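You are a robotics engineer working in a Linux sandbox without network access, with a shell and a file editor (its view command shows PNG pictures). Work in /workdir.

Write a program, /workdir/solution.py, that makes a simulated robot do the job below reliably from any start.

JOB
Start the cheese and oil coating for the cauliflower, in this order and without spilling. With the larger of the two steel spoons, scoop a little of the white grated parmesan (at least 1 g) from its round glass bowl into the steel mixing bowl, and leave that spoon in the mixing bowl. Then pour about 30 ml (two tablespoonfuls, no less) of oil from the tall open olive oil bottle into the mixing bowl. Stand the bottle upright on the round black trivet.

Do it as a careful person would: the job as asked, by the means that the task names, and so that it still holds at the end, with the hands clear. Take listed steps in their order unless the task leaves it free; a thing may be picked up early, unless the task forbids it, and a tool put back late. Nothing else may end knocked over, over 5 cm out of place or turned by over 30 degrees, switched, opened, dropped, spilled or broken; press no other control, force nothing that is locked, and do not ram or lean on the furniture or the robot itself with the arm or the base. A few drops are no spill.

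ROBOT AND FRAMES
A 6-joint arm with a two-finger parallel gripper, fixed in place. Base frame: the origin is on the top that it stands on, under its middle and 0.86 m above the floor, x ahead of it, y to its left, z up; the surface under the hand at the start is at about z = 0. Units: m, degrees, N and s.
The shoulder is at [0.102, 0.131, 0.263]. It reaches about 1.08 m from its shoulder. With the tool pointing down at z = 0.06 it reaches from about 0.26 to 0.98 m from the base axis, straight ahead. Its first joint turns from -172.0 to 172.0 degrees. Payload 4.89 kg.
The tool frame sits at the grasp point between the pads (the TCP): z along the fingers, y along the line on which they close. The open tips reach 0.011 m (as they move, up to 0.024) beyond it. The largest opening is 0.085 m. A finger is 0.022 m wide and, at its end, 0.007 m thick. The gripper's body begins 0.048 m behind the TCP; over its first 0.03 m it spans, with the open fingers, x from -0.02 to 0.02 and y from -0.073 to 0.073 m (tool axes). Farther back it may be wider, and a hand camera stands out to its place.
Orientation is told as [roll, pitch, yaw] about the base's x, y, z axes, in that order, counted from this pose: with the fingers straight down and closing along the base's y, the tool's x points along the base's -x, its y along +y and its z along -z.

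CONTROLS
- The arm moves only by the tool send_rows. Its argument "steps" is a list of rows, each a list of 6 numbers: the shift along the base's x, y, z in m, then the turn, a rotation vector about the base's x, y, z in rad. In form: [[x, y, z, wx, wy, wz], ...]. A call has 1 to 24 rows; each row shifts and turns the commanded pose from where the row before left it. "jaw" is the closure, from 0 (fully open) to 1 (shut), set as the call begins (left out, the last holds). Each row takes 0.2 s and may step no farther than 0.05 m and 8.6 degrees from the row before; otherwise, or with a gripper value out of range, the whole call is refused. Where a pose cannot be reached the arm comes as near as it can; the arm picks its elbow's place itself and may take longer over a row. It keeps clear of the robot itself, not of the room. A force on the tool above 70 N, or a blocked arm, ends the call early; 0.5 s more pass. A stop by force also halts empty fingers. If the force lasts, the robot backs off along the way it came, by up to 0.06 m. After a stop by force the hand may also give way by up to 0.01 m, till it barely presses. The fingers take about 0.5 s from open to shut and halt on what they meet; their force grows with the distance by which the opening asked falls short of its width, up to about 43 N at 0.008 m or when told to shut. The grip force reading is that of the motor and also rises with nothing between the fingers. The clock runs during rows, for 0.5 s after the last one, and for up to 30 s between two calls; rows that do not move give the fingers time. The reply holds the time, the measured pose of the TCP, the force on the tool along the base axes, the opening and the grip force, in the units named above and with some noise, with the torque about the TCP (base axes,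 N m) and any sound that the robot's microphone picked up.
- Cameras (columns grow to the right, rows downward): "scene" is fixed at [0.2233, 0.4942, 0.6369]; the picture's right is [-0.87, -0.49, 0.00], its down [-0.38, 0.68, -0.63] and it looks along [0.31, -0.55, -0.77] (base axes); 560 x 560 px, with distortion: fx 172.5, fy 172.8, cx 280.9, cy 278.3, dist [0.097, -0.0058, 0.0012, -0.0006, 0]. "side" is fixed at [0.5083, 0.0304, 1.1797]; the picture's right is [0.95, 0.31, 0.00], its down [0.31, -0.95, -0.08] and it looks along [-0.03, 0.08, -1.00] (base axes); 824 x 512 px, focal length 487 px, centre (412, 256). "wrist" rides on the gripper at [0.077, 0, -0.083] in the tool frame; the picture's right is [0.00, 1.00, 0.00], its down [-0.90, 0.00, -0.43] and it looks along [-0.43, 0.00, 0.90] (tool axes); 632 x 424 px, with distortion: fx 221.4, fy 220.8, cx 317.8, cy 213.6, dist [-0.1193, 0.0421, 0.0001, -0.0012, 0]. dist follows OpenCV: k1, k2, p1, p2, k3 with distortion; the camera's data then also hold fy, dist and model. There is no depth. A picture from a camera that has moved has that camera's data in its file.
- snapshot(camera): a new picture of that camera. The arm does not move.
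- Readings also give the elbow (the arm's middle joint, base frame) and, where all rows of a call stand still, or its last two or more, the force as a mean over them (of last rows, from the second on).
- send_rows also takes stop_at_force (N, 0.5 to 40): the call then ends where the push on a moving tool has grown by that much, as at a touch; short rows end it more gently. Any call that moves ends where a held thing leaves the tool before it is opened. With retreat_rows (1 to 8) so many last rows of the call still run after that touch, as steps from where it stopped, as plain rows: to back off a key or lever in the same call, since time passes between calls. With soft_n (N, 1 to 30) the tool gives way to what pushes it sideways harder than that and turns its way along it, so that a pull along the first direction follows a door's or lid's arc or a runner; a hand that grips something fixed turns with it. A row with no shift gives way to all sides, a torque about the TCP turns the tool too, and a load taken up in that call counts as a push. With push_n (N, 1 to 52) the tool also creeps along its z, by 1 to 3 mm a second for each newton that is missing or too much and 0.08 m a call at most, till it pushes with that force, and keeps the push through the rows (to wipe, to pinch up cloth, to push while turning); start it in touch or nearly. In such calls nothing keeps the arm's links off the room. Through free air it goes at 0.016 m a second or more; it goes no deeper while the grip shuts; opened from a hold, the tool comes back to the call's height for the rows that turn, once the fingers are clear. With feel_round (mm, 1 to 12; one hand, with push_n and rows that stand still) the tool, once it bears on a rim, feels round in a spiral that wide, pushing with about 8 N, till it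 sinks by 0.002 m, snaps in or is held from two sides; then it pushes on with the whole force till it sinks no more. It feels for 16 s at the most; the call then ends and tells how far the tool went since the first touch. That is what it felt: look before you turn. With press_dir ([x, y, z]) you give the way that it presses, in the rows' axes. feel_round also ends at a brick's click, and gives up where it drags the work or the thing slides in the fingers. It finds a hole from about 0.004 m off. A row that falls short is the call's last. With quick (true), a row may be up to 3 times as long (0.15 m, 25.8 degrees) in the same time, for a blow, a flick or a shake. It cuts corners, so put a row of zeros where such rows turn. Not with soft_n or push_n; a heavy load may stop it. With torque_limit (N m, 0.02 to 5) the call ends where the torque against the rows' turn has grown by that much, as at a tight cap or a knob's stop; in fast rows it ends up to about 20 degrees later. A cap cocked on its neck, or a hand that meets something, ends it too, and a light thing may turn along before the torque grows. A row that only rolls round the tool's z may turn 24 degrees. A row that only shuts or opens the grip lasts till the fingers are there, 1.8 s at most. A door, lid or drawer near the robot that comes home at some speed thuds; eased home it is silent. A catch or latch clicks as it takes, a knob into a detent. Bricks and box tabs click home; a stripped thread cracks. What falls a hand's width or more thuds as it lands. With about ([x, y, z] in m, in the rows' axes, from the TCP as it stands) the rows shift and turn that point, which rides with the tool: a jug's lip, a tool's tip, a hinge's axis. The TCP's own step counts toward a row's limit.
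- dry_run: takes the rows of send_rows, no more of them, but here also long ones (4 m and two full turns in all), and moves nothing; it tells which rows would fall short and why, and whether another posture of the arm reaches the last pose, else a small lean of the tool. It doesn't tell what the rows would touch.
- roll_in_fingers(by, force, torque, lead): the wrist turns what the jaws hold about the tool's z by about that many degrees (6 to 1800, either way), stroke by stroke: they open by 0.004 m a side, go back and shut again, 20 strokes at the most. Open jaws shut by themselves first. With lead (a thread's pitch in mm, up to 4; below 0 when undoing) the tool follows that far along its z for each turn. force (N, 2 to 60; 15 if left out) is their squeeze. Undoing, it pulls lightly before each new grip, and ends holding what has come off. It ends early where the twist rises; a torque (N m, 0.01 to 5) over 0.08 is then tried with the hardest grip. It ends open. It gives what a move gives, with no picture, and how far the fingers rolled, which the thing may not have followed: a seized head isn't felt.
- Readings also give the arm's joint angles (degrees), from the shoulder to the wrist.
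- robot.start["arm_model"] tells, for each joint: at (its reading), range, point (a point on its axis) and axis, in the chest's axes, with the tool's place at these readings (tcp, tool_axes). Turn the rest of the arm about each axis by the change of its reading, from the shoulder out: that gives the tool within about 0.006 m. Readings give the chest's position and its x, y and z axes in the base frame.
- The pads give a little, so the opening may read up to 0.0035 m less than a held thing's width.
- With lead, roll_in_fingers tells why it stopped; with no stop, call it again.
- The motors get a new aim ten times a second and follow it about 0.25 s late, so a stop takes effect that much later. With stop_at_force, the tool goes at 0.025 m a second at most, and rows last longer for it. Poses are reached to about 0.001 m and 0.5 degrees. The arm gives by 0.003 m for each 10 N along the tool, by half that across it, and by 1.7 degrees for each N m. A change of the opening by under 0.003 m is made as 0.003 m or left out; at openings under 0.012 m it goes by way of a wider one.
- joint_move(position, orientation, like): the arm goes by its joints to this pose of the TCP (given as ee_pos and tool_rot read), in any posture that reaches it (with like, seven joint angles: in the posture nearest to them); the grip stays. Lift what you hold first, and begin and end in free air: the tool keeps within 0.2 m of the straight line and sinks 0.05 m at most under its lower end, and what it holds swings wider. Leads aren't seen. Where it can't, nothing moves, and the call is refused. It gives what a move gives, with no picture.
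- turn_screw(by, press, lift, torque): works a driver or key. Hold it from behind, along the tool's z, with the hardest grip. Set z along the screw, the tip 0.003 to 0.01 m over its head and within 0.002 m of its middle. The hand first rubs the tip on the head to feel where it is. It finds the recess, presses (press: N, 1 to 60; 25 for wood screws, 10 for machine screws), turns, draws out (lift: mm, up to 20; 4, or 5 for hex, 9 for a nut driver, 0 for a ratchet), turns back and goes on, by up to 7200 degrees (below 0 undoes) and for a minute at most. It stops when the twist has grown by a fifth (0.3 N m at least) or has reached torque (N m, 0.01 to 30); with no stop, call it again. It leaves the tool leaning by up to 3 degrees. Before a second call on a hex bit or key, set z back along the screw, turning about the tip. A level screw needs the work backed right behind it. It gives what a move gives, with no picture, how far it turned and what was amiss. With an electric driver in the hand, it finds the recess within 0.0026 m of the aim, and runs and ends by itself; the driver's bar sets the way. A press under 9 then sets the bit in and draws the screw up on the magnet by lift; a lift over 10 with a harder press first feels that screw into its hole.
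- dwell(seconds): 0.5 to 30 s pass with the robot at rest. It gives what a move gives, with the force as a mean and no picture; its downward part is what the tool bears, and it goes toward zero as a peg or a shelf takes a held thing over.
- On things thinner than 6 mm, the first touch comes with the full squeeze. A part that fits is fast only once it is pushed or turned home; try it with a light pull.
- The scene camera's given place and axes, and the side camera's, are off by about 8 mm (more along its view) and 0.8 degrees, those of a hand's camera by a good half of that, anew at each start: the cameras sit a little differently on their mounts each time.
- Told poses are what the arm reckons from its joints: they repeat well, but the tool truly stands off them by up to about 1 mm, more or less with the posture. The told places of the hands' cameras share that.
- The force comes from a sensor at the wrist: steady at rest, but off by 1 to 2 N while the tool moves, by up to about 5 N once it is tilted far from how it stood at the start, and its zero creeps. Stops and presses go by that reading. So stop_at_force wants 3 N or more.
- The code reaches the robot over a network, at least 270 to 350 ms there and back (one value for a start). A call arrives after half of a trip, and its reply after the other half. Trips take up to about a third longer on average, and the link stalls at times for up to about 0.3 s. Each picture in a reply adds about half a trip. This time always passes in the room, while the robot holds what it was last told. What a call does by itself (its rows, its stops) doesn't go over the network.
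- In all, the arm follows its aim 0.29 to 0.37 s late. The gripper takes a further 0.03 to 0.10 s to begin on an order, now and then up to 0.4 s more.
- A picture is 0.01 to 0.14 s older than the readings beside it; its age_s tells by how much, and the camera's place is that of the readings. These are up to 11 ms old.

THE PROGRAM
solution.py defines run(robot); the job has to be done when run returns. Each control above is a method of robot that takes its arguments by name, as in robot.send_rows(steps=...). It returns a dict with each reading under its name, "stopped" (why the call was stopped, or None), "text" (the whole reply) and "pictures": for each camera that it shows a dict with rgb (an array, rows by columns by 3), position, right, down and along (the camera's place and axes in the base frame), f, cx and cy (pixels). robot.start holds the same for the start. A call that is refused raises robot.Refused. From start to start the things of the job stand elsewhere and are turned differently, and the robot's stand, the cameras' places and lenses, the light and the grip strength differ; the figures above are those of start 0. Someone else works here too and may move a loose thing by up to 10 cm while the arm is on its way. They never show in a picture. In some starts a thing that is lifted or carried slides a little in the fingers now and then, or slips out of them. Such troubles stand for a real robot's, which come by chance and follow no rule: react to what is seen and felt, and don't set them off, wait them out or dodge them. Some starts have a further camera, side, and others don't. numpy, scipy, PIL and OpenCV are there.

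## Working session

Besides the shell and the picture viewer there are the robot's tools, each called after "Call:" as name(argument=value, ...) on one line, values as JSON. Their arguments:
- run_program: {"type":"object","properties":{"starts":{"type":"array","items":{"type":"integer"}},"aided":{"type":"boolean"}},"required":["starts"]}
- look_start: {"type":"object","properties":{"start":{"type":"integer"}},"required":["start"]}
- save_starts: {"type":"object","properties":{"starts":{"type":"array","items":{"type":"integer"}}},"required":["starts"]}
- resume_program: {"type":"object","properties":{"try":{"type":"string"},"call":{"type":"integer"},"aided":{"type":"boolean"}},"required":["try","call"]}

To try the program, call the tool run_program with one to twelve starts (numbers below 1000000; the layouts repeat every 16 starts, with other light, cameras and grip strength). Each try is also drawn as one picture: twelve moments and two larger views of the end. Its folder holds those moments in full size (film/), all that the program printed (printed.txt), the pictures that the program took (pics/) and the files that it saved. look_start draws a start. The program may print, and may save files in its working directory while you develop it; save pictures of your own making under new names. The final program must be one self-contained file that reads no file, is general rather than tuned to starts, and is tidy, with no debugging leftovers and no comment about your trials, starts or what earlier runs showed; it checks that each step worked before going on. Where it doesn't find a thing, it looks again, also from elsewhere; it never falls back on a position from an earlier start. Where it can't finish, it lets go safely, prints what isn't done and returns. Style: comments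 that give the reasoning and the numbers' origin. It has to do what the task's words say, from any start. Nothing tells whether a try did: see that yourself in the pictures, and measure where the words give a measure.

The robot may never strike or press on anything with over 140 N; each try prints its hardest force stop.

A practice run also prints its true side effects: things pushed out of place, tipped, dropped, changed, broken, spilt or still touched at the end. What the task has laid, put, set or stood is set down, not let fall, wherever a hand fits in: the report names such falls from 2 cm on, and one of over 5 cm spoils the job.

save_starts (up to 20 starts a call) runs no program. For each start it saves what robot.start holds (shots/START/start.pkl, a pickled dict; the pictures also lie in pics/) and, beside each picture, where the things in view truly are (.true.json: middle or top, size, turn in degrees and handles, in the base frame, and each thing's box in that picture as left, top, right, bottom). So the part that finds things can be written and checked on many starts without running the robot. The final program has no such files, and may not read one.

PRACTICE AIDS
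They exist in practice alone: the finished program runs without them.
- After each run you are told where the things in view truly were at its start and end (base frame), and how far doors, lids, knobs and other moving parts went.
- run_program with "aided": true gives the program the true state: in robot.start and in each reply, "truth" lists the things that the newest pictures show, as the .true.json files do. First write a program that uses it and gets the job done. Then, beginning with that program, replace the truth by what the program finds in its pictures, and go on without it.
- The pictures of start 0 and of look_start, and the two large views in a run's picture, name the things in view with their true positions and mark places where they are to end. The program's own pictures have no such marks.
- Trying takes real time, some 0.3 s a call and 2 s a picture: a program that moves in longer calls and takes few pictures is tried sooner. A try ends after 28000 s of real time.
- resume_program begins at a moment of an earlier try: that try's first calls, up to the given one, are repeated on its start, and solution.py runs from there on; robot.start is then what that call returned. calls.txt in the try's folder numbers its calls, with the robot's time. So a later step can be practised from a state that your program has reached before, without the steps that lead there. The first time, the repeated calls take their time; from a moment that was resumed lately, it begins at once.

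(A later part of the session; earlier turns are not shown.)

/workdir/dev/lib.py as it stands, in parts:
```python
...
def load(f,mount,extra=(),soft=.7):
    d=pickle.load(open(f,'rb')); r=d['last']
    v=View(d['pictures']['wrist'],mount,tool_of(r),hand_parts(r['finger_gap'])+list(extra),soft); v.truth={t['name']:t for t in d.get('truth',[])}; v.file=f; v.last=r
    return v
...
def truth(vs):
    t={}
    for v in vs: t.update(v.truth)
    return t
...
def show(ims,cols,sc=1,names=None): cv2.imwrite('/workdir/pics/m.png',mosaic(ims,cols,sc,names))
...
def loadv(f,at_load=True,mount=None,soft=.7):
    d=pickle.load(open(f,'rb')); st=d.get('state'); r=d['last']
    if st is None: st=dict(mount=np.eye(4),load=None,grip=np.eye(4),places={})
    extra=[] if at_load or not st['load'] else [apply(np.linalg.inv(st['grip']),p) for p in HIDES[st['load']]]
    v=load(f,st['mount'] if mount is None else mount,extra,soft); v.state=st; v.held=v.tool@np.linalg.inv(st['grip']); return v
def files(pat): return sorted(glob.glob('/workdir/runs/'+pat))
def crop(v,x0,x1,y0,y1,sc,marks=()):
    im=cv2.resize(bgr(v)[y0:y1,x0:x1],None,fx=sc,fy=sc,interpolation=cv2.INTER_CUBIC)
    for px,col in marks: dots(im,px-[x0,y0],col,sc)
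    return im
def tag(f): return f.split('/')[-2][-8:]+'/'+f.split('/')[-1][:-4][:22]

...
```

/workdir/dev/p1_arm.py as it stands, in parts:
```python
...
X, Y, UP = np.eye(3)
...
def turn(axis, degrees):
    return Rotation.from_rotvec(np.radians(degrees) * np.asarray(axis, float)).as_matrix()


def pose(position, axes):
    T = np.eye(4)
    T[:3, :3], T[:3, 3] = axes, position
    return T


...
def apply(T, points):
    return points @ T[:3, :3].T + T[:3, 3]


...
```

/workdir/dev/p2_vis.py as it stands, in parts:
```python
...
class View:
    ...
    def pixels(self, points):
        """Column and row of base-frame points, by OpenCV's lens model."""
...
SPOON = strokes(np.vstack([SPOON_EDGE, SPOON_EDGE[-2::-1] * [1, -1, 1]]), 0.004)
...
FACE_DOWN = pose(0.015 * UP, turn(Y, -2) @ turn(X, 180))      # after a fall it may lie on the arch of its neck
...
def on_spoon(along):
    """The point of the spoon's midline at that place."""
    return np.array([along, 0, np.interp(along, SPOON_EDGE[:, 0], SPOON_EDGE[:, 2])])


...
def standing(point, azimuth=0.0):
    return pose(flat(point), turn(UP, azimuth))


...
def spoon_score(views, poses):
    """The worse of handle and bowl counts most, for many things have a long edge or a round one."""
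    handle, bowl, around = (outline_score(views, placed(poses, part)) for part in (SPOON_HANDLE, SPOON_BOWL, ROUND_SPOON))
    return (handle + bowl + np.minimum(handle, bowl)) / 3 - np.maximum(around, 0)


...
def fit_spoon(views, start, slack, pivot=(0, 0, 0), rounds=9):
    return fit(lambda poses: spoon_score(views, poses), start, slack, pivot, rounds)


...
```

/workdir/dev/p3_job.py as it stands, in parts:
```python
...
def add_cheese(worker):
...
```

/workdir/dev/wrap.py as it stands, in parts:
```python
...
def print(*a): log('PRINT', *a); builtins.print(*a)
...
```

```bash
cd /workdir/runs/033_start384; cut -c1-230 log.txt | head -150
```

```text
#1 snap ['__init__', '_init2']
#2 _send2 send_2 t=302.6 real=13 p=[0.7833, 0.0794, 0.2803] q=[-1, 41, 0, 55, 85, 99, -40] F=[0.84, -0.84, -0.52] gap=0.0241  
#3 _send2 send_4 t=304.3 real=18 p=[0.7834, 0.0794, 0.3003] q=[-1, 41, 0, 53, 83, 99, -40] F=[1.9, -0.9, -0.2] gap=0.0241  
#5 _send2 send_3 t=306.4 real=23 p=[0.8073, 0.1047, 0.2802] q=[0, 46, 0, 47, 81, 99, -38] F=[1.1, -1.1, 0.2] gap=0.0241  
#6 snap ['search_spoon', 'add_cheese']
    lying_spoons 0.85 [0.711 0.067 0.   ] err=[ 4  5 -1] yaw -143/-144.0 pitch,roll 0,0/177 cpu 1.5
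    lying_spoons 0.34 [0.821 0.184 0.   ] err=[114 122  -1] yaw -125/-144.0 pitch,roll 0,0/177 cpu 1.5
    lying_spoons 0.85 [0.711 0.067 0.   ] err=[ 4  5 -1] yaw -143/-144.0 pitch,roll 0,0/177 cpu 1.5
    lying_spoons 0.34 [0.821 0.184 0.   ] err=[114 122  -1] yaw -125/-144.0 pitch,roll 0,0/177 cpu 1.5
#8 _send2 send_7 t=312.9 real=46 p=[0.8237, 0.0051, 0.1001] q=[-6, 54, 0, 59, 103, 100, -45] F=[1.3, -0.6, -0.1] gap=0.0241  
#9 snap ['search_spoon', 'add_cheese']
#11 _send2 send_8 t=316.6 real=58 p=[0.6787, 0.1968, 0.1006] q=[8, 40, 0, 84, 112, 97, -30] F=[1.4, -0.8, -0.7] gap=0.0241  
#12 snap ['search_spoon', 'add_cheese']
    spoon_in_space 0.43 [0.707 0.068 0.015] err=[ 0  5 -4] yaw -144/-144.0 pitch,roll -2,-174/177 cpu 2.0
    choose (0, -25) room -0.006
#15 _send2 send_5 t=321.9 real=77 p=[0.7722, 0.1164, 0.1172] q=[4, 55, 0, 54, 87, 108, -26] F=[1.8, -1.3, 0.7] gap=0.0241  
#16 snap ['grasp_spoon', '<genexpr>']
    fit_spoon 0.50 [0.706 0.069 0.015] err=[ 0  7 -4] yaw -142/-144.0 pitch,roll -2,-174/177 cpu 0.1
#17 _send2 send_21 t=327.6 real=94 p=[0.7701, 0.1208, 0.0288] q=[5, 61, 0, 57, 96, 109, -27] F=[2.4, -1.0, 1.3] gap=0.0241  
#18 _send2 send_2 t=329.2 real=97 p=[0.772, 0.1213, 0.0343] q=[5, 60, 0, 57, 96, 109, -27] F=[2.43, -1.55, 9.58] gap=0.0029  
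PRINT Trying again: the fingers shut to 3 mm, which is not the spoon
#19 _send2 send_5 t=331.1 real=102 p=[0.7719, 0.1214, 0.0343] q=[5, 60, 0, 57, 96, 109, -27] F=[2.3, -1.63, 12.21] gap=0.0029  
#20 _send2 send_2 t=333.9 real=109 p=[0.7727, 0.1206, 0.0361] q=[5, 60, 0, 57, 96, 109, -27] F=[2.44, -0.92, 1.23] gap=0.0241  
#21 _send2 send_11 t=337.1 real=118 p=[0.77, 0.1206, 0.1596] q=[5, 52, 0, 53, 83, 109, -27] F=[2.6, -1.1, 0.4] gap=0.0241  
#23 _send2 send_11 t=340.8 real=129 p=[0.8073, 0.1021, 0.279] q=[0, 46, 0, 46, 81, 99, -38] F=[1.3, -0.8, 0.0] gap=0.0241  
#24 snap ['search_spoon', 'add_cheese']
    lying_spoons 0.88 [0.716 0.054 0.   ] err=[-2  2  0] yaw -137/-138.0 pitch,roll 0,0/0 cpu 1.4
    lying_spoons 0.46 [0.838 0.135 0.   ] err=[120  83   0] yaw -172/-138.0 pitch,roll 0,0/0 cpu 1.4
    lying_spoons 0.88 [0.716 0.054 0.   ] err=[-2  2  0] yaw -137/-138.0 pitch,roll 0,0/0 cpu 1.4
    lying_spoons 0.46 [0.838 0.135 0.   ] err=[120  83   0] yaw -172/-138.0 pitch,roll 0,0/0 cpu 1.4
#26 _send2 send_7 t=347.2 real=151 p=[0.8383, 0.0001, 0.0989] q=[-6, 56, 0, 55, 101, 100, -45] F=[1.4, -0.9, 0.2] gap=0.0241  
#27 snap ['search_spoon', 'add_cheese']
#29 _send2 send_9 t=351.3 real=165 p=[0.6332, 0.1923, 0.1761] q=[5, 24, 0, 102, 126, 90, -34] F=[0.7, -0.6, -0.7] gap=0.0241  
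#30 snap ['search_spoon', 'add_cheese']
    spoon_in_space 0.37 [0.716 0.054 0.   ] err=[-2  2  0] yaw -138/-138.0 pitch,roll 0,0/0 cpu 2.0
    choose (0, 0) room 0.139
#33 _send2 send_6 t=356.7 real=184 p=[0.7268, 0.063, 0.1129] q=[-5, 37, 0, 90, 124, 92, -47] F=[0.6, -0.3, -0.4] gap=0.0241  
#34 snap ['grasp_spoon', '<genexpr>']
    fit_spoon 0.45 [0.717 0.054 0.   ] err=[-1  2  0] yaw -138/-138.0 pitch,roll 0,0/0 cpu 0.1
#35 _send2 send_20 t=362.2 real=201 p=[0.7267, 0.0637, 0.0254] q=[-5, 45, 0, 91, 134, 93, -46] F=[1.0, -0.6, -0.4] gap=0.0241  
#36 _send2 send_2 t=363.8 real=205 p=[0.7267, 0.0637, 0.0253] q=[-5, 45, 0, 91, 134, 93, -46] F=[0.82, -0.69, -0.08] gap=0.0088  
#37 _send2 send_8 t=366.4 real=210 p=[0.7268, 0.0637, 0.1138] q=[-5, 37, 0, 89, 124, 93, -46] F=[1.1, -0.4, -1.4] gap=0.0088  
#38 snap ['pick_spoon', 'add_cheese']
    held_spoon 0.58 [0.716 0.055 0.088] err=[0 0 0] yaw -138/-138.0 pitch,roll 1,0/2 cpu 0.4
    heap_on 0.0
    GRAMS 0.00 off 1.7 mm 1.5 deg
    choose (120, 0, 90) room 0.020
#41 _send2 send_20 t=373.4 real=228 p=[0.2643, 0.2202, 0.1532] q=[18, -12, 0, 147, 129, 88, 18] F=[0.4, -0.4, -0.3] gap=0.0088  
#42 snap ['locate', 'bring_over']
    find parmesan 0.35 [0.194 0.342 0.   ] err=[1 2 0] yaw 0/0.0 pitch,roll 0,0/0 cpu 0.1
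    held_spoon 0.55 [0.249 0.222 0.128] err=[-1  2  0] yaw -179/-179.0 pitch,roll -0,-0/2 cpu 0.4
    heap_on 0.0
    GRAMS 0.00 off 2.2 mm 1.4 deg
    find_cauliflower 0.40 [0.267 0.134 0.   ] err=[ 222 -192    1] yaw 0/0.0 pitch,roll 0,0/0 cpu 0.0
    choose (120, 0, 90) room 0.019
#45 _send2 send_15 t=379.4 real=245 p=[0.2379, 0.2633, 0.111] q=[26, -3, 0, 152, 148, 84, 86] F=[0.5, -0.1, -0.4] gap=0.0088  
#46 snap ['bring_over', 'scoop']
    held_spoon 0.59 [0.232 0.278 0.085] err=[ 2  2 -1] yaw 120/120.0 pitch,roll 1,-0/2 cpu 0.4
    heap_on 0.0
    GRAMS 0.00 off 3.2 mm 2.2 deg
    fit_rim 0.54 [0.194 0.339 0.   ] err=[ 1 -1  0] yaw 0/0.0 pitch,roll 0,0/0 cpu 0.0
#47 _send2 send_11 t=383.6 real=258 p=[0.2276, 0.278, 0.1315] q=[62, 16, 0, 130, 115, 129, 134] F=[4.4, -1.1, -0.5] gap=0.0088  
#48 _send2 send_16 t=387.8 real=287 p=[0.2245, 0.2843, 0.0752] q=[46, 11, 0, 146, 154, 103, 107] F=[1.4, -0.7, -1.1] gap=0.0088  
#49 _send2 send_16 t=391.9 real=304 p=[0.2382, 0.2594, 0.111] q=[24, -4, 0, 152, 148, 83, 85] F=[0.5, -0.3, -1.2] gap=0.0088  
#50 snap ['scoop', 'spoon_over']
    held_spoon 0.40 [0.231 0.274 0.086] err=[0 1 0] yaw 119/120.0 pitch,roll 0,-0/3 cpu 0.4
    heap_on 0.0007
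    GRAMS 1.73 off 2.6 mm 2.5 deg
    choose (270, 0, 0, 10) room 0.040
    choose (np.float64(-45.603463817521174), 1, 0) room 0.028
    choose (100, 0, 80) room 0.055
#53 _send2 send_22 t=399.4 real=325 p=[0.3453, -0.2434, 0.1868] q=[-59, -3, 0, 132, 123, 92, -24] F=[0.8, 0.5, -1.3] gap=0.0088  
#54 snap ['locate', 'bring_over']
    find mixing bowl 0.53 [ 0.411 -0.086  0.   ] err=[0 1 0] yaw 0/-88.0 pitch,roll 0,0/0 cpu 0.1
    held_spoon 0.32 [ 0.334 -0.234  0.162] err=[1 1 0] yaw 145/146.0 pitch,roll -0,-0/3 cpu 0.4
    heap_on 0.0007
    GRAMS 1.73 off 2.0 mm 2.2 deg
    choose (100, 0, 80) room 0.054
#57 _send2 send_8 t=403.9 real=338 p=[0.4249, -0.1696, 0.1364] q=[-46, 5, 0, 134, 134, 86, 33] F=[0.0, -0.1, -1.0] gap=0.0088  
#58 snap ['bring_over', 'tip_out']
    held_spoon 0.40 [ 0.423 -0.154  0.111] err=[1 0 0] yaw 100/101.0 pitch,roll -1,-0/3 cpu 0.4
    heap_on 0.0006
    GRAMS 1.55 off 1.5 mm 1.3 deg
    fit_rim 0.56 [ 0.413 -0.086  0.   ] err=[2 1 0] yaw 0/-88.0 pitch,roll 0,0/0 cpu 0.0
#59 _send2 send_9 t=407.6 real=350 p=[0.4259, -0.1641, 0.1265] q=[-35, 9, 0, 145, 168, 103, 42] F=[1.5, -1.4, -0.8] gap=0.0088  
#60 _send2 send_14 t=411.4 real=362 p=[0.4199, -0.126, 0.1733] q=[-5, 46, 0, 144, 234, 158, 44] F=[6.1, -1.8, 0.1] gap=0.0088  
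#61 snap ['tip_out', 'tip_out']
    held_spoon 0.64 [ 0.425 -0.148  0.153] err=[ 1  0 -1] yaw 101/104.0 pitch,roll 80,1/79 cpu 0.4
    heap_on 0.0
    GRAMS 0.00 off 3.2 mm 1.4 deg
    CHEESE 1.55
#62 _send2 send_14 t=416.0 real=373 p=[0.4272, -0.1708, 0.1364] q=[-46, 6, 0, 134, 135, 86, 34] F=[0.8, 0.3, -1.2] gap=0.0088  
#63 DRY ['reaches', '<genexpr>'] would fall short: row 17 (row 17: the arm would meet the robot's body; short by 0.018 m and 0.0 degrees; another posture of the arm reaches the last pose)
#64 DRY ['reaches', '<genexpr>'] would fall short: row 18 (row 18: the arm would meet the robot's body; short by 0.018 m and 0.0 degrees; another posture of the arm reaches the last pose)
#65 DRY ['reaches', '<genexpr>'] would fall short: row 18 (row 18: the arm would meet the robot's body; short by 0.018 m and 0.0 degrees; another posture of the arm reaches the last pose)
    choose (110, -35, 90) room 0.016
#68 _send2 send_18 t=423.1 real=392 p=[0.2696, 0.2266, 0.1542] q=[19, -15, 0, 152, 141, 87, 149] F=[-0.1, -0.6, -0.9] gap=0.0088  
#69 snap ['locate', 'bring_over']
    find parmesan 0.31 [0.194 0.339 0.   ] err=[ 1 -1  0] yaw 0/0.0 pitch,roll 0,0/0 cpu 0.1
    held_spoon 0.50 [0.28  0.238 0.128] err=[2 0 1] yaw 50/51.0 pitch,roll 4,-0/3 cpu 0.4
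    heap_on 0.0
    GRAMS 0.00 off 3.7 mm 5.0 deg
    find_cauliflower 0.65 [0.464 0.079 0.   ] err=[ 419 -247    1] yaw 0/0.0 pitch,roll 0,0/0 cpu 0.0
    choose (180, 0, 90) room 0.071
#72 _send2 send_20 t=430.8 real=413 p=[0.2862, 0.3375, 0.1116] q=[33, 10, 0, 133, 136, 84, 34] F=[0.3, -0.1, -1.0] gap=0.0088  
#73 snap ['bring_over', 'scoop']
    held_spoon 0.54 [0.273 0.34  0.084] err=[-1  2  2] yaw 180/180.0 pitch,roll 9,-0/6 cpu 0.4
    heap_on 0.0001
    GRAMS 0.06 off 4.7 mm 14.2 deg
    fit_rim 0.54 [0.194 0.342 0.   ] err=[1 2 0] yaw 0/0.0 pitch,roll 0,0/0 cpu 0.0
PRINT Trying again: the spoon sits badly in the fingers
#74 _send2 send_5 t=433.6 real=421 p=[0.2861, 0.3374, 0.1114] q=[33, 10, 0, 133, 136, 84, 34] F=[0.5, -0.12, -0.97] gap=0.0088  
#75 _send2 send_10 t=436.6 real=428 p=[0.2859, 0.3372, 0.2288] q=[33, -3, 0, 125, 114, 84, 34] F=[0.2, -0.5, -0.6] gap=0.0088  
#76 snap ['_send2', 'lay_spoon']
    TRUTH {'name': 'spoon', 'centre': [0.272, 0.337, 0.208], 'size': [0.189, 0.039, 0.018], 'yaw': 180.0, 'tilt': 6, 'foot_top_z': [0.19, 0.227], 'handles': [[0.298, 0.337, 0.211]]}
    choose (0, 0, 0) room 0.070
#79 _send2 send_23 t=443.6 real=447 p=[0.5388, -0.0871, 0.2289] q=[-25, 7, 0, 115, 119, 92, -38] F=[1.6, 0.0, -0.9] gap=0.0088  
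#80 snap ['_send2', 'travel']
    TRUTH {'name': 'spoon', 'centre': [0.527, -0.09, 0.207], 'size': [0.189, 0.039, 0.018], 'yaw': -166.0, 'tilt': 11, 'foot_top_z': [0.181, 0.234], 'handles': [[0.552, -0.084, 0.212]]}
#81 _send2 send_8 t=446.6 real=455 p=[0.5396, -0.0872, 0.1355] q=[-25, 16, 0, 121, 134, 92, -38] F=[0.8, -0.3, -1.0] gap=0.0088  
#82 snap ['_send2', 'lay_spoon']
    TRUTH {'name': 'spoon', 'centre': [0.528, -0.09, 0.114], 'size': [0.189, 0.039, 0.018], 'yaw': -166.0, 'tilt': 11, 'foot_top_z': [0.087, 0.141], 'handles': [[0.553, -0.084, 0.119]]}
#83 _send2 send_7 t=454.7 real=473 p=[0.6426, -0.0628, 0.0292] q=[-18, 38, 0, 106, 141, 92, -31] F=[0.9, 0.6, 1.0] gap=0.0088  
#84 snap ['_send2', 'lay_spoon']
    TRUTH {'name': 'spoon', 'centre': [0.631, -0.066, 0.011], 'size': [0.189, 0.039, 0.018], 'yaw': -166.0, 'tilt': 3, 'foot_top_z': [-0.002, 0.023], 'handles': [[0.656, -0.06, 0.011]]}
#85 _send2 send_2 t=456.7 real=478 p=[0.6425, -0.0629, 0.029] q=[-18, 38, 0, 106, 141, 92, -31] F=[0.9, 0.19, -0.2] gap=0.0241  
#86 _send2 send_2 t=458.1 real=481 p=[0.6425, -0.0629, 0.029] q=[-18, 38, 0, 106, 141, 92, -31] F=[0.84, 0.14, -0.32] gap=0.0241  
#87 _send2 send_11 t=461.3 real=486 p=[0.6426, -0.0632, 0.1601] q=[-18, 24, 0, 103, 124, 92, -31] F=[1.0, -0.2, -0.5] gap=0.0241  
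#89 _send2 send_6 t=464.0 real=492 p=[0.7295, -0.0326, 0.2803] q=[-10, 32, 0, 71, 93, 101, -48] F=[1.3, -1.1, 0.4] gap=0.0241  
#90 snap ['search_spoon', 'add_cheese']
    lying_spoons 0.86 [ 0.632 -0.065  0.   ] err=[1 1 0] yaw -167/-166.0 pitch,roll 0,0/4 cpu 1.4
    lying_spoons 0.41 [0.755 0.16  0.   ] err=[124 226   0] yaw -75/-166.0 pitch,roll 0,0/4 cpu 1.4
    lying_spoons 0.86 [ 0.632 -0.065  0.   ] err=[1 1 0] yaw -167/-166.0 pitch,roll 0,0/4 cpu 1.4
    lying_spoons 0.41 [0.755 0.16  0.   ] err=[124 226   0] yaw -75/-166.0 pitch,roll 0,0/4 cpu 1.4
#92 _send2 send_8 t=470.6 real=508 p=[0.6724, -0.1808, 0.14] q=[-34, 29, 0, 104, 137, 75, -73] F=[0.3, 0.5, -0.9] gap=0.0241  
#93 snap ['search_spoon', 'add_cheese']
#95 _send2 send_9 t=474.5 real=517 p=[0.6177, 0.0781, 0.1771] q=[-5, 19, 0, 109, 128, 89, -25] F=[0.3, -0.1, -0.3] gap=0.0241  
#96 snap ['search_spoon', 'add_cheese']
    spoon_in_space 0.37 [ 0.63  -0.064  0.   ] err=[-1  2  0] yaw -166/-166.0 pitch,roll 0,0/4 cpu 2.0
    choose (0, 0) room 0.081
#99 _send2 send_6 t=479.9 real=530 p=[0.6446, -0.0613, 0.1143] q=[-18, 29, 0, 104, 130, 92, -31] F=[1.0, -0.2, -0.7] gap=0.0241  
#100 snap ['grasp_spoon', '<genexpr>']
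    fit_spoon 0.40 [ 0.63  -0.064  0.   ] err=[-1  2  0] yaw -167/-166.0 pitch,roll 0,0/4 cpu 0.1
#101 _send2 send_20 t=485.5 real=540 p=[0.6445, -0.0621, 0.0272] q=[-18, 38, 0, 106, 141, 92, -31] F=[0.9, 0.0, 0.3] gap=0.0241  
#102 _send2 send_2 t=487.0 real=544 p=[0.6444, -0.0621, 0.0272] q=[-18, 38, 0, 106, 141, 92, -31] F=[0.76, 0.05, 0.54] gap=0.0088  
#103 _send2 send_8 t=489.5 real=548 p=[0.6437, -0.0623, 0.1153] q=[-18, 29, 0, 104, 130, 92, -31] F=[0.5, -0.4, -1.2] gap=0.0088  
#104 snap ['pick_spoon', 'add_cheese']
    held_spoon 0.59 [ 0.63  -0.063  0.088] err=[-1  2  0] yaw -166/-166.0 pitch,roll 2,-0/4 cpu 0.4
    heap_on 0.0002
    GRAMS 0.23 off 3.1 mm 1.9 deg
```

View /workdir/runs/033_start384/film.png

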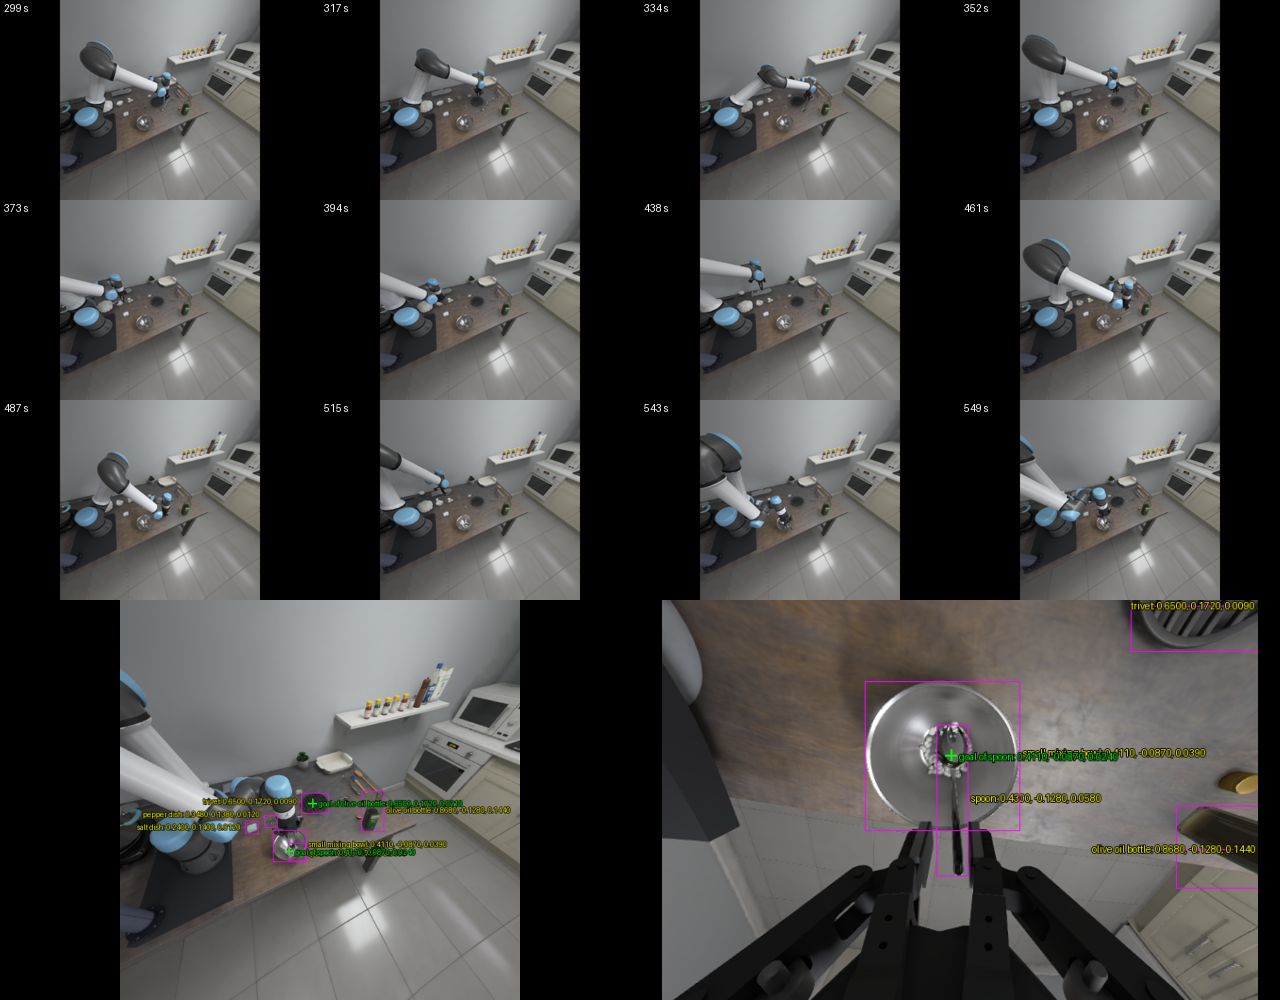

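```bash
cd /workdir/dev; sed -n 143,200p p2_vis.py; sed -n '/^def spoon_score/,/^def dark_column/p' p2_vis.py; sed -n '/^def moves/,/^def from_above/p' p2_vis.py
```

```text
# ---------------------------------------------------------------- the things' shapes

def strokes(points, length):
    """A polyline cut into even strokes of about that length: an array [stroke, end, xyz]."""
    way = np.concatenate([[0], np.cumsum(np.linalg.norm(np.diff(points, axis=0), axis=1))])
    marks = np.linspace(0, way[-1], max(2, round(way[-1] / length) + 1))
    points = np.column_stack([np.interp(marks, way, column) for column in points.T])
    return np.stack([points[:-1], points[1:]], 1)


def ring(radius, height):
    return strokes(radius * heading(np.linspace(0, 360, 91)) + height * UP, radius / 10)


# All sizes are measured in close pictures of the things. Each thing's origin is on the table under its middle.
BOWL_RADIUS, BOWL_HEIGHT = 0.080, 0.078
GLASS_RADIUS, GLASS_HEIGHT, HEAP_RADIUS, HEAP_HEIGHT = 0.053, 0.044, 0.038, 0.022
TRIVET_RADIUS, TRIVET_HEIGHT = 0.090, 0.018
CAULIFLOWER_RADIUS, CAULIFLOWER_HEIGHT = 0.085, 0.11
RIMS = {'mixing bowl': ring(BOWL_RADIUS, BOWL_HEIGHT),
        'parmesan': np.vstack([ring(GLASS_RADIUS - 0.001, GLASS_HEIGHT), ring(HEAP_RADIUS, HEAP_HEIGHT)]),
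        'trivet': ring(TRIVET_RADIUS - 0.001, TRIVET_HEIGHT - 0.002)}

# The large spoon as it lies, handle to tip: place along it, half width, height of the edge.
# The teaspoon is a quarter shorter, so this outline does not fit it.
SPOON_EDGE = np.array([[-95.5, 0, 2], [-94, 3.4, 2], [-91, 5.7, 2], [-85, 6, 2], [-65, 5.7, 3], [-45, 4.9, 6], [-20, 3.6, 11],
                       [0, 2.6, 14], [18, 2.1, 16], [30, 2.9, 16], [33, 4.9, 15], [36, 8.9, 15], [40, 13, 15],
                       [45, 16.2, 14], [50, 18.1, 14], [56, 19.4, 14], [62, 19.8, 14], [68, 19.5, 14], [74, 18.3, 14],
                       [80, 16.2, 14], [85, 13.4, 14], [90, 9.4, 14], [93, 6.2, 14], [94.5, 3.4, 14], [94.7, 0, 14]]) / 1000
SPOON = strokes(np.vstack([SPOON_EDGE, SPOON_EDGE[-2::-1] * [1, -1, 1]]), 0.004)
SPOON_HANDLE, SPOON_BOWL = SPOON[SPOON[:, 0, 0] < 0.03], SPOON[SPOON[:, 0, 0] >= 0.03]
SPOON_FRONT = strokes(np.vstack([SPOON_EDGE[8:], SPOON_EDGE[-2:7:-1] * [1, -1, 1]]), 0.002)    # what shows of it when held
SPOON_TIP = SPOON_EDGE[-1]
ROCKED = 15                                   # degrees: it also comes to rest rolled this far to either side
FACE_DOWN = pose(0.015 * UP, turn(Y, -2) @ turn(X, 180))      # after a fall it may lie on the arch of its neck
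# How it rests with its handle on a bowl's rim: the tip's m past the middle and over the table, and the pitch.
LEANING = {'mixing bowl': (0.02, 0.008, 43), 'parmesan': (0.015, 0.018, 22)}
# No edges are expected 13 mm beside the spoon or in line with it; ribs and long edges fail that.
ROUND_SPOON = np.vstack([strokes(SPOON_EDGE[3:-4] * [1, side, 1] + side * 0.013 * Y, 0.008) for side in (-1, 1)]
                        + [strokes(np.array([[0.105, side, 0], [0.135, side, 0]]) * [end, 0.004, 1], 0.008)
                           for side in (-1, 1) for end in (-1, 1)])

# The bottle, foot to mouth: height, half width across the flats, radius of the corners.
BOTTLE_SHAPE = np.array([[4, 29.7, 11], [186, 29.7, 11], [194, 29.4, 11], [202, 27.6, 11], [212, 21.9, 12],
                         [222, 16.6, 15], [230, 13.4, 13.4], [286, 13.4, 13.4]]) / 1000
BOTTLE_HEIGHT, BOTTLE_WALL, MOUTH_RADIUS, LABEL_TOP = 0.288, 0.0023, 0.0105, 0.167


def on_spoon(along):
    """The point of the spoon's midline at that place."""
    return np.array([along, 0, np.interp(along, SPOON_EDGE[:, 0], SPOON_EDGE[:, 2])])


def spoon_at(centre, azimuth, ahead, height, pitch):
    """The spoon's pose with its tip that far ahead of the centre and that high, pitched tip down."""
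    axes = turn(UP, azimuth) @ turn(Y, pitch)
    return pose(flat(centre) + ahead * heading(azimuth) + height * UP - axes @ SPOON_TIP, axes)
def spoon_score(views, poses):
    """The worse of handle and bowl counts most, for many things have a long edge or a round one."""
    handle, bowl, around = (outline_score(views, placed(poses, part)) for part in (SPOON_HANDLE, SPOON_BOWL, ROUND_SPOON))
    return (handle + bowl + np.minimum(handle, bowl)) / 3 - np.maximum(around, 0)


def lying_spoons(views, centre, half):
    """Where the large spoon may lie flat: poses and scores, best first."""
    grid, step = search_grid(centre, half, 0.009, SPOON_TIP[0])
    marks = from_above(views, grid, lambda view, pixels: stands_out(view, pixels, step))
    points = band(0, 0.12)
    outside = np.hypot(np.maximum(np.abs(points[:, 1]) - np.interp(points[:, 0], *SPOON_EDGE.T[:2]), 0),
                       np.maximum(np.abs(points[:, 0]) - SPOON_TIP[0], 0))
    parts = [points[(outside == 0) & part] for part in (points[:, 0] < 0.03, points[:, 1] > 0.008, points[:, 1] < -0.008)]
    parts.append(points[(outside > 0.007) & (outside < 0.02)])
    best, azimuths = np.full(marks.shape, -1.0), np.zeros(marks.shape)
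    for azimuth in range(0, 360, 4):
        handle, left, right, around = (gather(marks, part @ turn(UP, azimuth).T, step) for part in parts)
        scores = np.sqrt(np.abs(handle * np.minimum(left, right))) - 1.5 * around
        azimuths[scores > best] = azimuth
        best = np.maximum(best, scores)
    best[np.linalg.norm(grid, axis=2) > 1.05] = -1        # fingers that point down reach no farther
    hits = []
    for cell in peaks(grid, best, 5, 0.03):
        T, score = fit_spoon(views, standing(grid[cell], azimuths[cell]), [0.003, 0.003, 0, 2, 0, 0], rounds=7)
        hits.append((T, score + best[cell]))
    return ranked(hits)


def fit_spoon(views, start, slack, pivot=(0, 0, 0), rounds=9):
    return fit(lambda poses: spoon_score(views, poses), start, slack, pivot, rounds)


def leaning_spoon(views, name, bowl):
    """The spoon as it leans in a bowl, mainly by its handle: cheese and reflections may hide the rest."""
    def score(poses):
        handle, rest, around = (outline_score(views, placed(poses, part))
                                for part in (SPOON_HANDLE, SPOON_BOWL, ROUND_SPOON[ROUND_SPOON[:, 0, 0] < -0.02]))
        return handle + 0.4 * rest - np.maximum(around, 0)

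    poses = all_moves(*bowl[:2], azimuth=np.arange(0, 360, 1.5))[:, None] @ all_moves(y=np.arange(-0.024, 0.025, 0.002))
    return fit_best(score, poses.reshape(-1, 4, 4) @ spoon_at(np.zeros(3), 0, *LEANING[name]),
                    [0.006, 0.001, 0.002, 1, 3, 0], on_spoon(-0.02), rounds=7)


def spoon_in_space(views, guess, first_view, handled):
    """The spoon's whole pose from two views, for one that has fallen may lie tilted on other things.

    The view that gave the guess left the height open, so poses along its line of sight are tried.
    A spoon that was laid out lies flat as a rule, so unless it has been handled, a roll must show plainly.
    """
    ray = first_view.camera[:3, 3] - guess[:3, 3]
    tilts = all_moves(pitch=np.arange(-24, 25, 4))
    poses = np.concatenate([shifted(guess, rise * ray / ray[2]) @ tilts for rise in np.arange(-0.012, 0.05, 0.002)])
    free, score = fit_best(lambda poses: spoon_score(views, poses), poses, [0.003, 0.002, 0.002, 1.5, 2, 8])
    level, *rolled = [fit_spoon(views, standing(guess[:3, 3], azimuth_of(guess[:3, 0])) @ roll, [0.003, 0.003, 0, 2, 0, 0])
                      for roll in all_moves(roll=(0, -ROCKED, ROCKED), pivot=0.009 * UP)]
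    # Face down, its bowl's edge lies 12 mm lower and the end of its handle higher, which the two views show plainly.
    fallen = fit_spoon(views, level[0] @ FACE_DOWN, [0.003, 0.003, 0.001, 2, 1, 5], 0.02 * X)
    if fallen[1] > 1.35 * best_of([level, *rolled])[1] and fallen[1] > score:
        return fallen
    # Three more freedoms always fit a little better, and only a spoon that is propped up has them.
    other, rival = best_of([*rolled, (free, 0.85 * score if free[2, 3] > 0.003 else 0)])
    return other if rival > (1.0 if handled else 1.13) * level[1] else level[0], max(level[1], rival, 0.85 * score)


def held_spoon(view, taken, last, pads):
    """The spoon's pose in the pads, which let it slide and pitch from how it was taken.

    Its mirror images and the rims under it offer false edges, so a pose near the last one is preferred.
    """
    def score(poses):
        slid = np.einsum('ni,ni->n', poses[:, :3, 0], apply(last, pads) - poses[:, :3, 3]) - pads[0]
        swung = np.degrees(np.arccos(np.clip(poses[:, :3, 0] @ last[:3, 0], -1, 1)))
        return outline_score([view], placed(poses, SPOON_FRONT)) - 5 * np.abs(slid) - 0.002 * swung

    pitches = all_moves(y=np.arange(-0.002, 0.0021, 0.001), pitch=np.arange(-10, 60, 1.5), pivot=pads)
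    poses = taken @ pitches[:, None] @ all_moves(x=np.arange(-0.014, 0.015, 0.002))
    return fit_best(score, poses.reshape(-1, 4, 4), [0.001, 0.0005, 0, 0.3, 0.8, 0], pads, rounds=6)


def heap_on(view, spoon):
    """The area (m²) that cheese covers in the spoon, where it gathers from the tip backward.

    Highlights are as bright, but along its midline the bare steel mirrors the dark hand.
    So only bright runs count that reach 4 mm to both sides of the midline.
    """
    along, across = np.meshgrid(np.arange(0.094, 0.042, -0.001), np.arange(-20, 21) / 1000, indexing='ij')
    points = np.stack([along, across, np.full(along.shape, 0.017)], -1)
    bright = read(blur(view.rgb.min(2), 2.2), view.pixels(apply(spoon, points)))
    least = max(0.55 * np.median(bright[6:22, 14:27]), 0.42 * view.white)
    cheese = (bright > least) & (np.abs(across) < np.interp(along, *SPOON_EDGE.T[:2]) - 0.001)
    runs = np.array([np.cumprod(half, 1).sum(1) for half in (cheese[:, 20::-1], cheese[:, 21:])])
    heaped = runs.min(0) >= 4
    heaped[8:] &= np.cumsum(~heaped[8:]) <= 8     # the heap has ended after 8 mm of gaps
    return 1e-6 * runs.sum(0) @ heaped


def dark_column(view, feet):
def moves(rows, pivot=(0, 0, 0)):
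    """Poses for rows of x, y, z, azimuth, pitch and roll; the turns are about the pivot."""
    T = np.tile(np.eye(4), (len(rows), 1, 1))
    T[:, :3, :3] = Rotation.from_euler('ZYX', rows[:, 3:], degrees=True).as_matrix()
    T[:, :3, 3] = rows[:, :3] + pivot - T[:, :3, :3] @ pivot
    return T


def all_moves(x=0, y=0, z=0, azimuth=0, pitch=0, roll=0, pivot=(0, 0, 0)):
    """The moves for every combination of these values."""
    return moves(np.stack(np.meshgrid(x, y, z, azimuth, pitch, roll), -1).reshape(-1, 6), pivot)


def placed(poses, outline):
    return np.einsum('nij,sej->nsei', poses[:, :3, :3], outline) + poses[:, None, None, :3, 3]


def fit(score, start, slack, pivot=(0, 0, 0), rounds=9):
    """The pose near start with the best score, and that score. The score takes many poses at once.

    Slack gives the likely shifts (m) and turns about the pivot (degrees) in the thing's own axes.
    Each round tries a cloud of poses and shrinks it, so that near false peaks are passed over.
    """
    random = np.random.default_rng(0)
    best, spread = np.zeros(6), np.array(slack, float)
    for _ in range(rounds):
        rows = best + spread * np.vstack([np.zeros(6), random.normal(size=(40 * np.count_nonzero(slack), 6))])
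        poses = start @ moves(rows, pivot)
        scores = score(poses)
        best, spread = rows[np.argmax(scores)], 0.68 * spread
    return poses[np.argmax(scores)], scores.max()


def fit_best(score, poses, slack, pivot=(0, 0, 0), rounds=9):
    """The best fit that starts from one of the five most promising poses."""
    return best_of(fit(score, T, slack, pivot, rounds) for T in poses[np.argsort(-score(poses))[:5]])


def ranked(hits):
    """Tuples that end in a score, best first; equal ones keep their order."""
    return sorted(hits, key=lambda hit: -hit[-1])


def best_of(hits):
    return ranked(hits)[0]


def from_above(views, grid, measure):
```

```bash
cd /workdir/dev; cat t116.py; cat x8_state.py; python3 - <<'E'
import pickle
for f in ['v012_search_spoon-add_cheese.pkl','v016_grasp_spoon-<genexpr>.pkl']:
    d=pickle.load(open('/workdir/runs/033_start384/'+f,'rb'))
    print([t for t in d['truth'] if t['name']=='spoon'])
E
ls /workdir/runs/033_start384 | head -30; ls /workdir/runs/033_start384/pics | head
```

```text
from lib import *
import re
out=[]
for d in sum([files(r+'_start*') for r in sys.argv[1:]],[]):
    fs=sorted(glob.glob(d+'/v*pkl'))
    for i,f in enumerate(fs):
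        if 'grasp_spoon' in f and 'search_spoon' in fs[i-1] and 'search_spoon' in fs[i-2]:
            up=loadv(f).state['places']['spoon']
            if up[2,3]>.01: continue
            vs=[loadv(g) for g in fs[i-2:i]]
            base=standing(up[:3,3],azimuth_of(up[:3,0]))
            best=max(fit_spoon(vs,base@r,[.003,.003,0,2,0,0])[1] for r in all_moves(roll=(0,-15,15),pivot=.009*UP))
            T,s=fit_spoon(vs,base@FACE_DOWN,[0.003, 0.003, 0.001, 2, 1, 5],.02*X)
            out.append((round(s/best,2),round(s,2),tag(f)[5:13]))
out.sort(); print(len(out),[o[0] for o in out[::8]]); print([(float(a),float(b),c) for a,b,c in out[-12:]])
from lib import *
d=files(sys.argv[1])[0]
st=loadv(glob.glob(d+'/v%s*pkl'%sys.argv[2])[0]).state
st['home']=loadv(sorted(glob.glob(d+'/v*grasp_spoon*'))[0]).state['places']['spoon']
st['places']['spoon']=loadv([f for f in sorted(glob.glob(d+'/v*grasp_spoon*')) if f.split('/')[-1]>'v'+sys.argv[2]][0]).state['places']['spoon']
pickle.dump(st,open('x8_state.pkl','wb'))
[{'name': 'spoon', 'centre': [0.707, 0.062, 0.01], 'size': [0.189, 0.039, 0.018], 'yaw': -144.0, 'tilt': 177, 'foot_top_z': [-0.003, 0.022], 'handles': [[0.729, 0.077, 0.011]]}]
[{'name': 'spoon', 'centre': [0.707, 0.062, 0.01], 'size': [0.189, 0.039, 0.018], 'yaw': -144.0, 'tilt': 177, 'foot_top_z': [-0.003, 0.022], 'handles': [[0.729, 0.077, 0.011]]}]
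calls.txt
film
film.png
log.txt
pics
printed.txt
solution.py
v000_start.pkl
v001___init__-_init2.pkl
v006_search_spoon-add_cheese.pkl
v009_search_spoon-add_cheese.pkl
v012_search_spoon-add_cheese.pkl
v016_grasp_spoon-<genexpr>.pkl
v024_search_spoon-add_cheese.pkl
v027_search_spoon-add_cheese.pkl
v030_search_spoon-add_cheese.pkl
v034_grasp_spoon-<genexpr>.pkl
v038_pick_spoon-add_cheese.pkl
v042_locate-bring_over.pkl
v046_bring_over-scoop.pkl
v050_scoop-spoon_over.pkl
v054_locate-bring_over.pkl
v058_bring_over-tip_out.pkl
v061_tip_out-tip_out.pkl
v069_locate-bring_over.pkl
v073_bring_over-scoop.pkl
v076__send2-lay_spoon.pkl
v080__send2-travel.pkl
v082__send2-lay_spoon.pkl
v084__send2-lay_spoon.pkl
203_wrist.json
203_wrist.png
208_wrist.json
208_wrist.png
211_wrist.json
211_wrist.png
215_wrist.json
215_wrist.png
219_wrist.json
219_wrist.png
```

```bash
cd /workdir/dev; cat lib.py | head -40; cat > t120.py <<'E'
from lib import *
import pickle
seen=set()
for d in files('026_start324')+files('033_start384')+files('02[3-9]_start*'):
    for f in sorted(glob.glob(d+'/v*search_spoon*pkl')):
        p=pickle.load(open(f,'rb'))
        for t in p.get('truth',[]):
            if t['name']=='spoon' and t.get('tilt',0)>100:
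                k=(tuple(t['centre']),t['tilt'])
                if k not in seen:
                    seen.add(k); print(f[-48:-25],t['centre'],t['yaw'],t['tilt'],t['foot_top_z'],t['handles'])
E
python3 t120.py
```

```text
import pickle,glob,sys,time,warnings,os
warnings.filterwarnings('ignore')
exec(open('/workdir/dev/p1_arm.py').read()+open('/workdir/dev/p2_vis.py').read())
np.set_printoptions(precision=4, suppress=True, linewidth=200)
sys.path.insert(0,'/workdir/dev'); from mos import mosaic
def tool_of(r): return pose(r['ee_pos'],Rotation.from_euler('xyz', r['tool_rot'], degrees=True).as_matrix() @ TOOL_AT_ZERO)
def load(f,mount,extra=(),soft=.7):
    d=pickle.load(open(f,'rb')); r=d['last']
    v=View(d['pictures']['wrist'],mount,tool_of(r),hand_parts(r['finger_gap'])+list(extra),soft); v.truth={t['name']:t for t in d.get('truth',[])}; v.file=f; v.last=r
    return v
def views(d,tag,mount): return [load(f,mount) for f in sorted(glob.glob(d+'/v*_'+tag+'.pkl'))]
def truth(vs):
    t={}
    for v in vs: t.update(v.truth)
    return t
DIRS=sorted(glob.glob('/workdir/runs/01[23]_start*'))
def mount_of(d):
    f=d+'/mount.npy'
    if not os.path.exists(f):
        m=np.eye(4); calibrate(views(d,'survey',m),m); np.save(f,m)
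    return np.load(f)
def bgr(v): return v.rgb[:,:,::-1].astype(np.uint8).copy()
def show(ims,cols,sc=1,names=None): cv2.imwrite('/workdir/pics/m.png',mosaic(ims,cols,sc,names))
def dots(im,px,col=(0,0,255),sc=1):
    for p in px.reshape(-1,2): cv2.circle(im,(int((p[0]+.5)*sc*16-8),int((p[1]+.5)*sc*16-8)),12,col,-1,cv2.LINE_AA,4)
    return im
def loadv(f,at_load=True,mount=None,soft=.7):
    d=pickle.load(open(f,'rb')); st=d.get('state'); r=d['last']
    if st is None: st=dict(mount=np.eye(4),load=None,grip=np.eye(4),places={})
    extra=[] if at_load or not st['load'] else [apply(np.linalg.inv(st['grip']),p) for p in HIDES[st['load']]]
    v=load(f,st['mount'] if mount is None else mount,extra,soft); v.state=st; v.held=v.tool@np.linalg.inv(st['grip']); return v
def files(pat): return sorted(glob.glob('/workdir/runs/'+pat))
def crop(v,x0,x1,y0,y1,sc,marks=()):
    im=cv2.resize(bgr(v)[y0:y1,x0:x1],None,fx=sc,fy=sc,interpolation=cv2.INTER_CUBIC)
    for px,col in marks: dots(im,px-[x0,y0],col,sc)
    return im
def tag(f): return f.split('/')[-2][-8:]+'/'+f.split('/')[-1][:-4][:22]

def serr(T,v,name='spoon'):
    t=v.truth.get(name)
ns/026_start324/v099_se [0.265, -0.227, 0.01] 49.0 177 [-0.003, 0.022] [[0.248, -0.247, 0.011]]
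ns/026_start324/v138_se [0.53, -0.098, 0.01] 126.0 177 [-0.003, 0.022] [[0.546, -0.119, 0.011]]
ns/026_start324/v201_se [0.55, -0.132, 0.01] 124.0 177 [-0.003, 0.022] [[0.565, -0.154, 0.011]]
ns/026_start324/v307_se [0.563, -0.152, 0.01] 124.0 177 [-0.003, 0.022] [[0.578, -0.174, 0.011]]
ns/026_start324/v366_se [0.547, -0.127, 0.01] 124.0 177 [-0.003, 0.022] [[0.561, -0.149, 0.011]]
ns/033_start384/v006_se [0.707, 0.062, 0.01] -144.0 177 [-0.003, 0.022] [[0.729, 0.077, 0.011]]
```

```bash
cd /workdir/dev; cat > t121.py <<'E'
from lib import *
ims=[]
for d in files('026_start324')+files('033_start384'):
    fs=sorted(glob.glob(d+'/v*pkl'))
    for i,f in enumerate(fs):
        if 'grasp_spoon' in f and 'search_spoon' in fs[i-1] and 'search_spoon' in fs[i-2]:
            vs=[loadv(g) for g in fs[i-2:i]]; t=vs[0].truth.get('spoon')
            if not t or t['tilt']<100: continue
            T=pose(t['centre'],turn(UP,t['yaw'])@turn(Y,2.5)@turn(X,180))@pose(-0.009*UP,np.eye(3))
            out=[tag(f),'truth %.2f'%spoon_score(vs,T[None])[0]]
            for nm,st,sl in (('flat',T,[.002,.002,0,1,0,0]),('free',T,[.003,.003,.002,1,2,5]),('old',standing(T[:3,3],t['yaw'])@FACE_DOWN,[.003,.003,.001,2,1,5])):
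                F,s=fit_spoon(vs,st,sl,.02*X)
                e=Rotation.from_matrix(F[:3,:3]@turn(X,180)).as_euler('ZYX',degrees=True)
                out.append('%s %.2f d=%s pr=%.1f,%.1f end %.1f'%(nm,s,np.round(1000*T[:3,:3].T@(F[:3,3]-T[:3,3])).astype(int),e[1],e[2],1000*apply(F,on_spoon(-.07))[2]))
            print(*out)
            if len(ims)<4:
                for v in vs:
                    px=v.pixels(apply(T,SPOON[:,0])); c=px.mean(0).astype(int); x0,y0=max(c[0]-110,0),max(c[1]-110,0)
                    ims.append(cv2.resize(crop(v,x0,x0+220,y0,y0+220,3,[(px,(0,0,255))]),(660,660)))
show(ims,2)
E
python3 t121.py
```

```text
start324/v115_grasp_spoon-<gene truth 0.18 flat 0.38 d=[ 0 -2  0] pr=2.5,0.0 end 19.3 free 0.40 d=[ 0 -3  0] pr=3.0,-3.3 end 19.8 old 0.37 d=[ 0 -6  3] pr=-0.5,-4.7 end 12.2
start324/v148_grasp_spoon-<gene truth 0.29 flat 0.32 d=[0 0 0] pr=2.5,0.0 end 19.3 free 0.34 d=[-1  0 -1] pr=1.4,-1.9 end 19.2 old 0.31 d=[-2 -4  5] pr=-4.2,-2.2 end 5.8
start324/v211_grasp_spoon-<gene truth 0.29 flat 0.34 d=[ 0 -1  0] pr=2.5,-0.0 end 19.3 free 0.38 d=[ 1 -1 -2] pr=2.7,-4.1 end 21.1 old 0.34 d=[-2 -4  3] pr=-1.3,-8.1 end 12.1
start324/v317_grasp_spoon-<gene truth 0.31 flat 0.35 d=[2 0 0] pr=2.5,0.0 end 19.2 free 0.37 d=[1 1 0] pr=3.4,-1.7 end 20.8 old 0.33 d=[-3 -1  3] pr=-0.4,0.4 end 12.4
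start324/v376_grasp_spoon-<gene truth 0.28 flat 0.34 d=[ 2 -1  0] pr=2.5,0.0 end 19.2 free 0.34 d=[ 2 -3  2] pr=2.0,-5.0 end 16.9 old 0.33 d=[-3 -6  6] pr=-3.6,-5.4 end 6.4
start384/v016_grasp_spoon-<gene truth 0.36 flat 0.38 d=[0 0 0] pr=2.5,-0.0 end 19.3 free 0.41 d=[1 0 0] pr=3.2,-1.3 end 19.9 old 0.42 d=[-3  5  4] pr=-1.6,3.5 end 10.8
```

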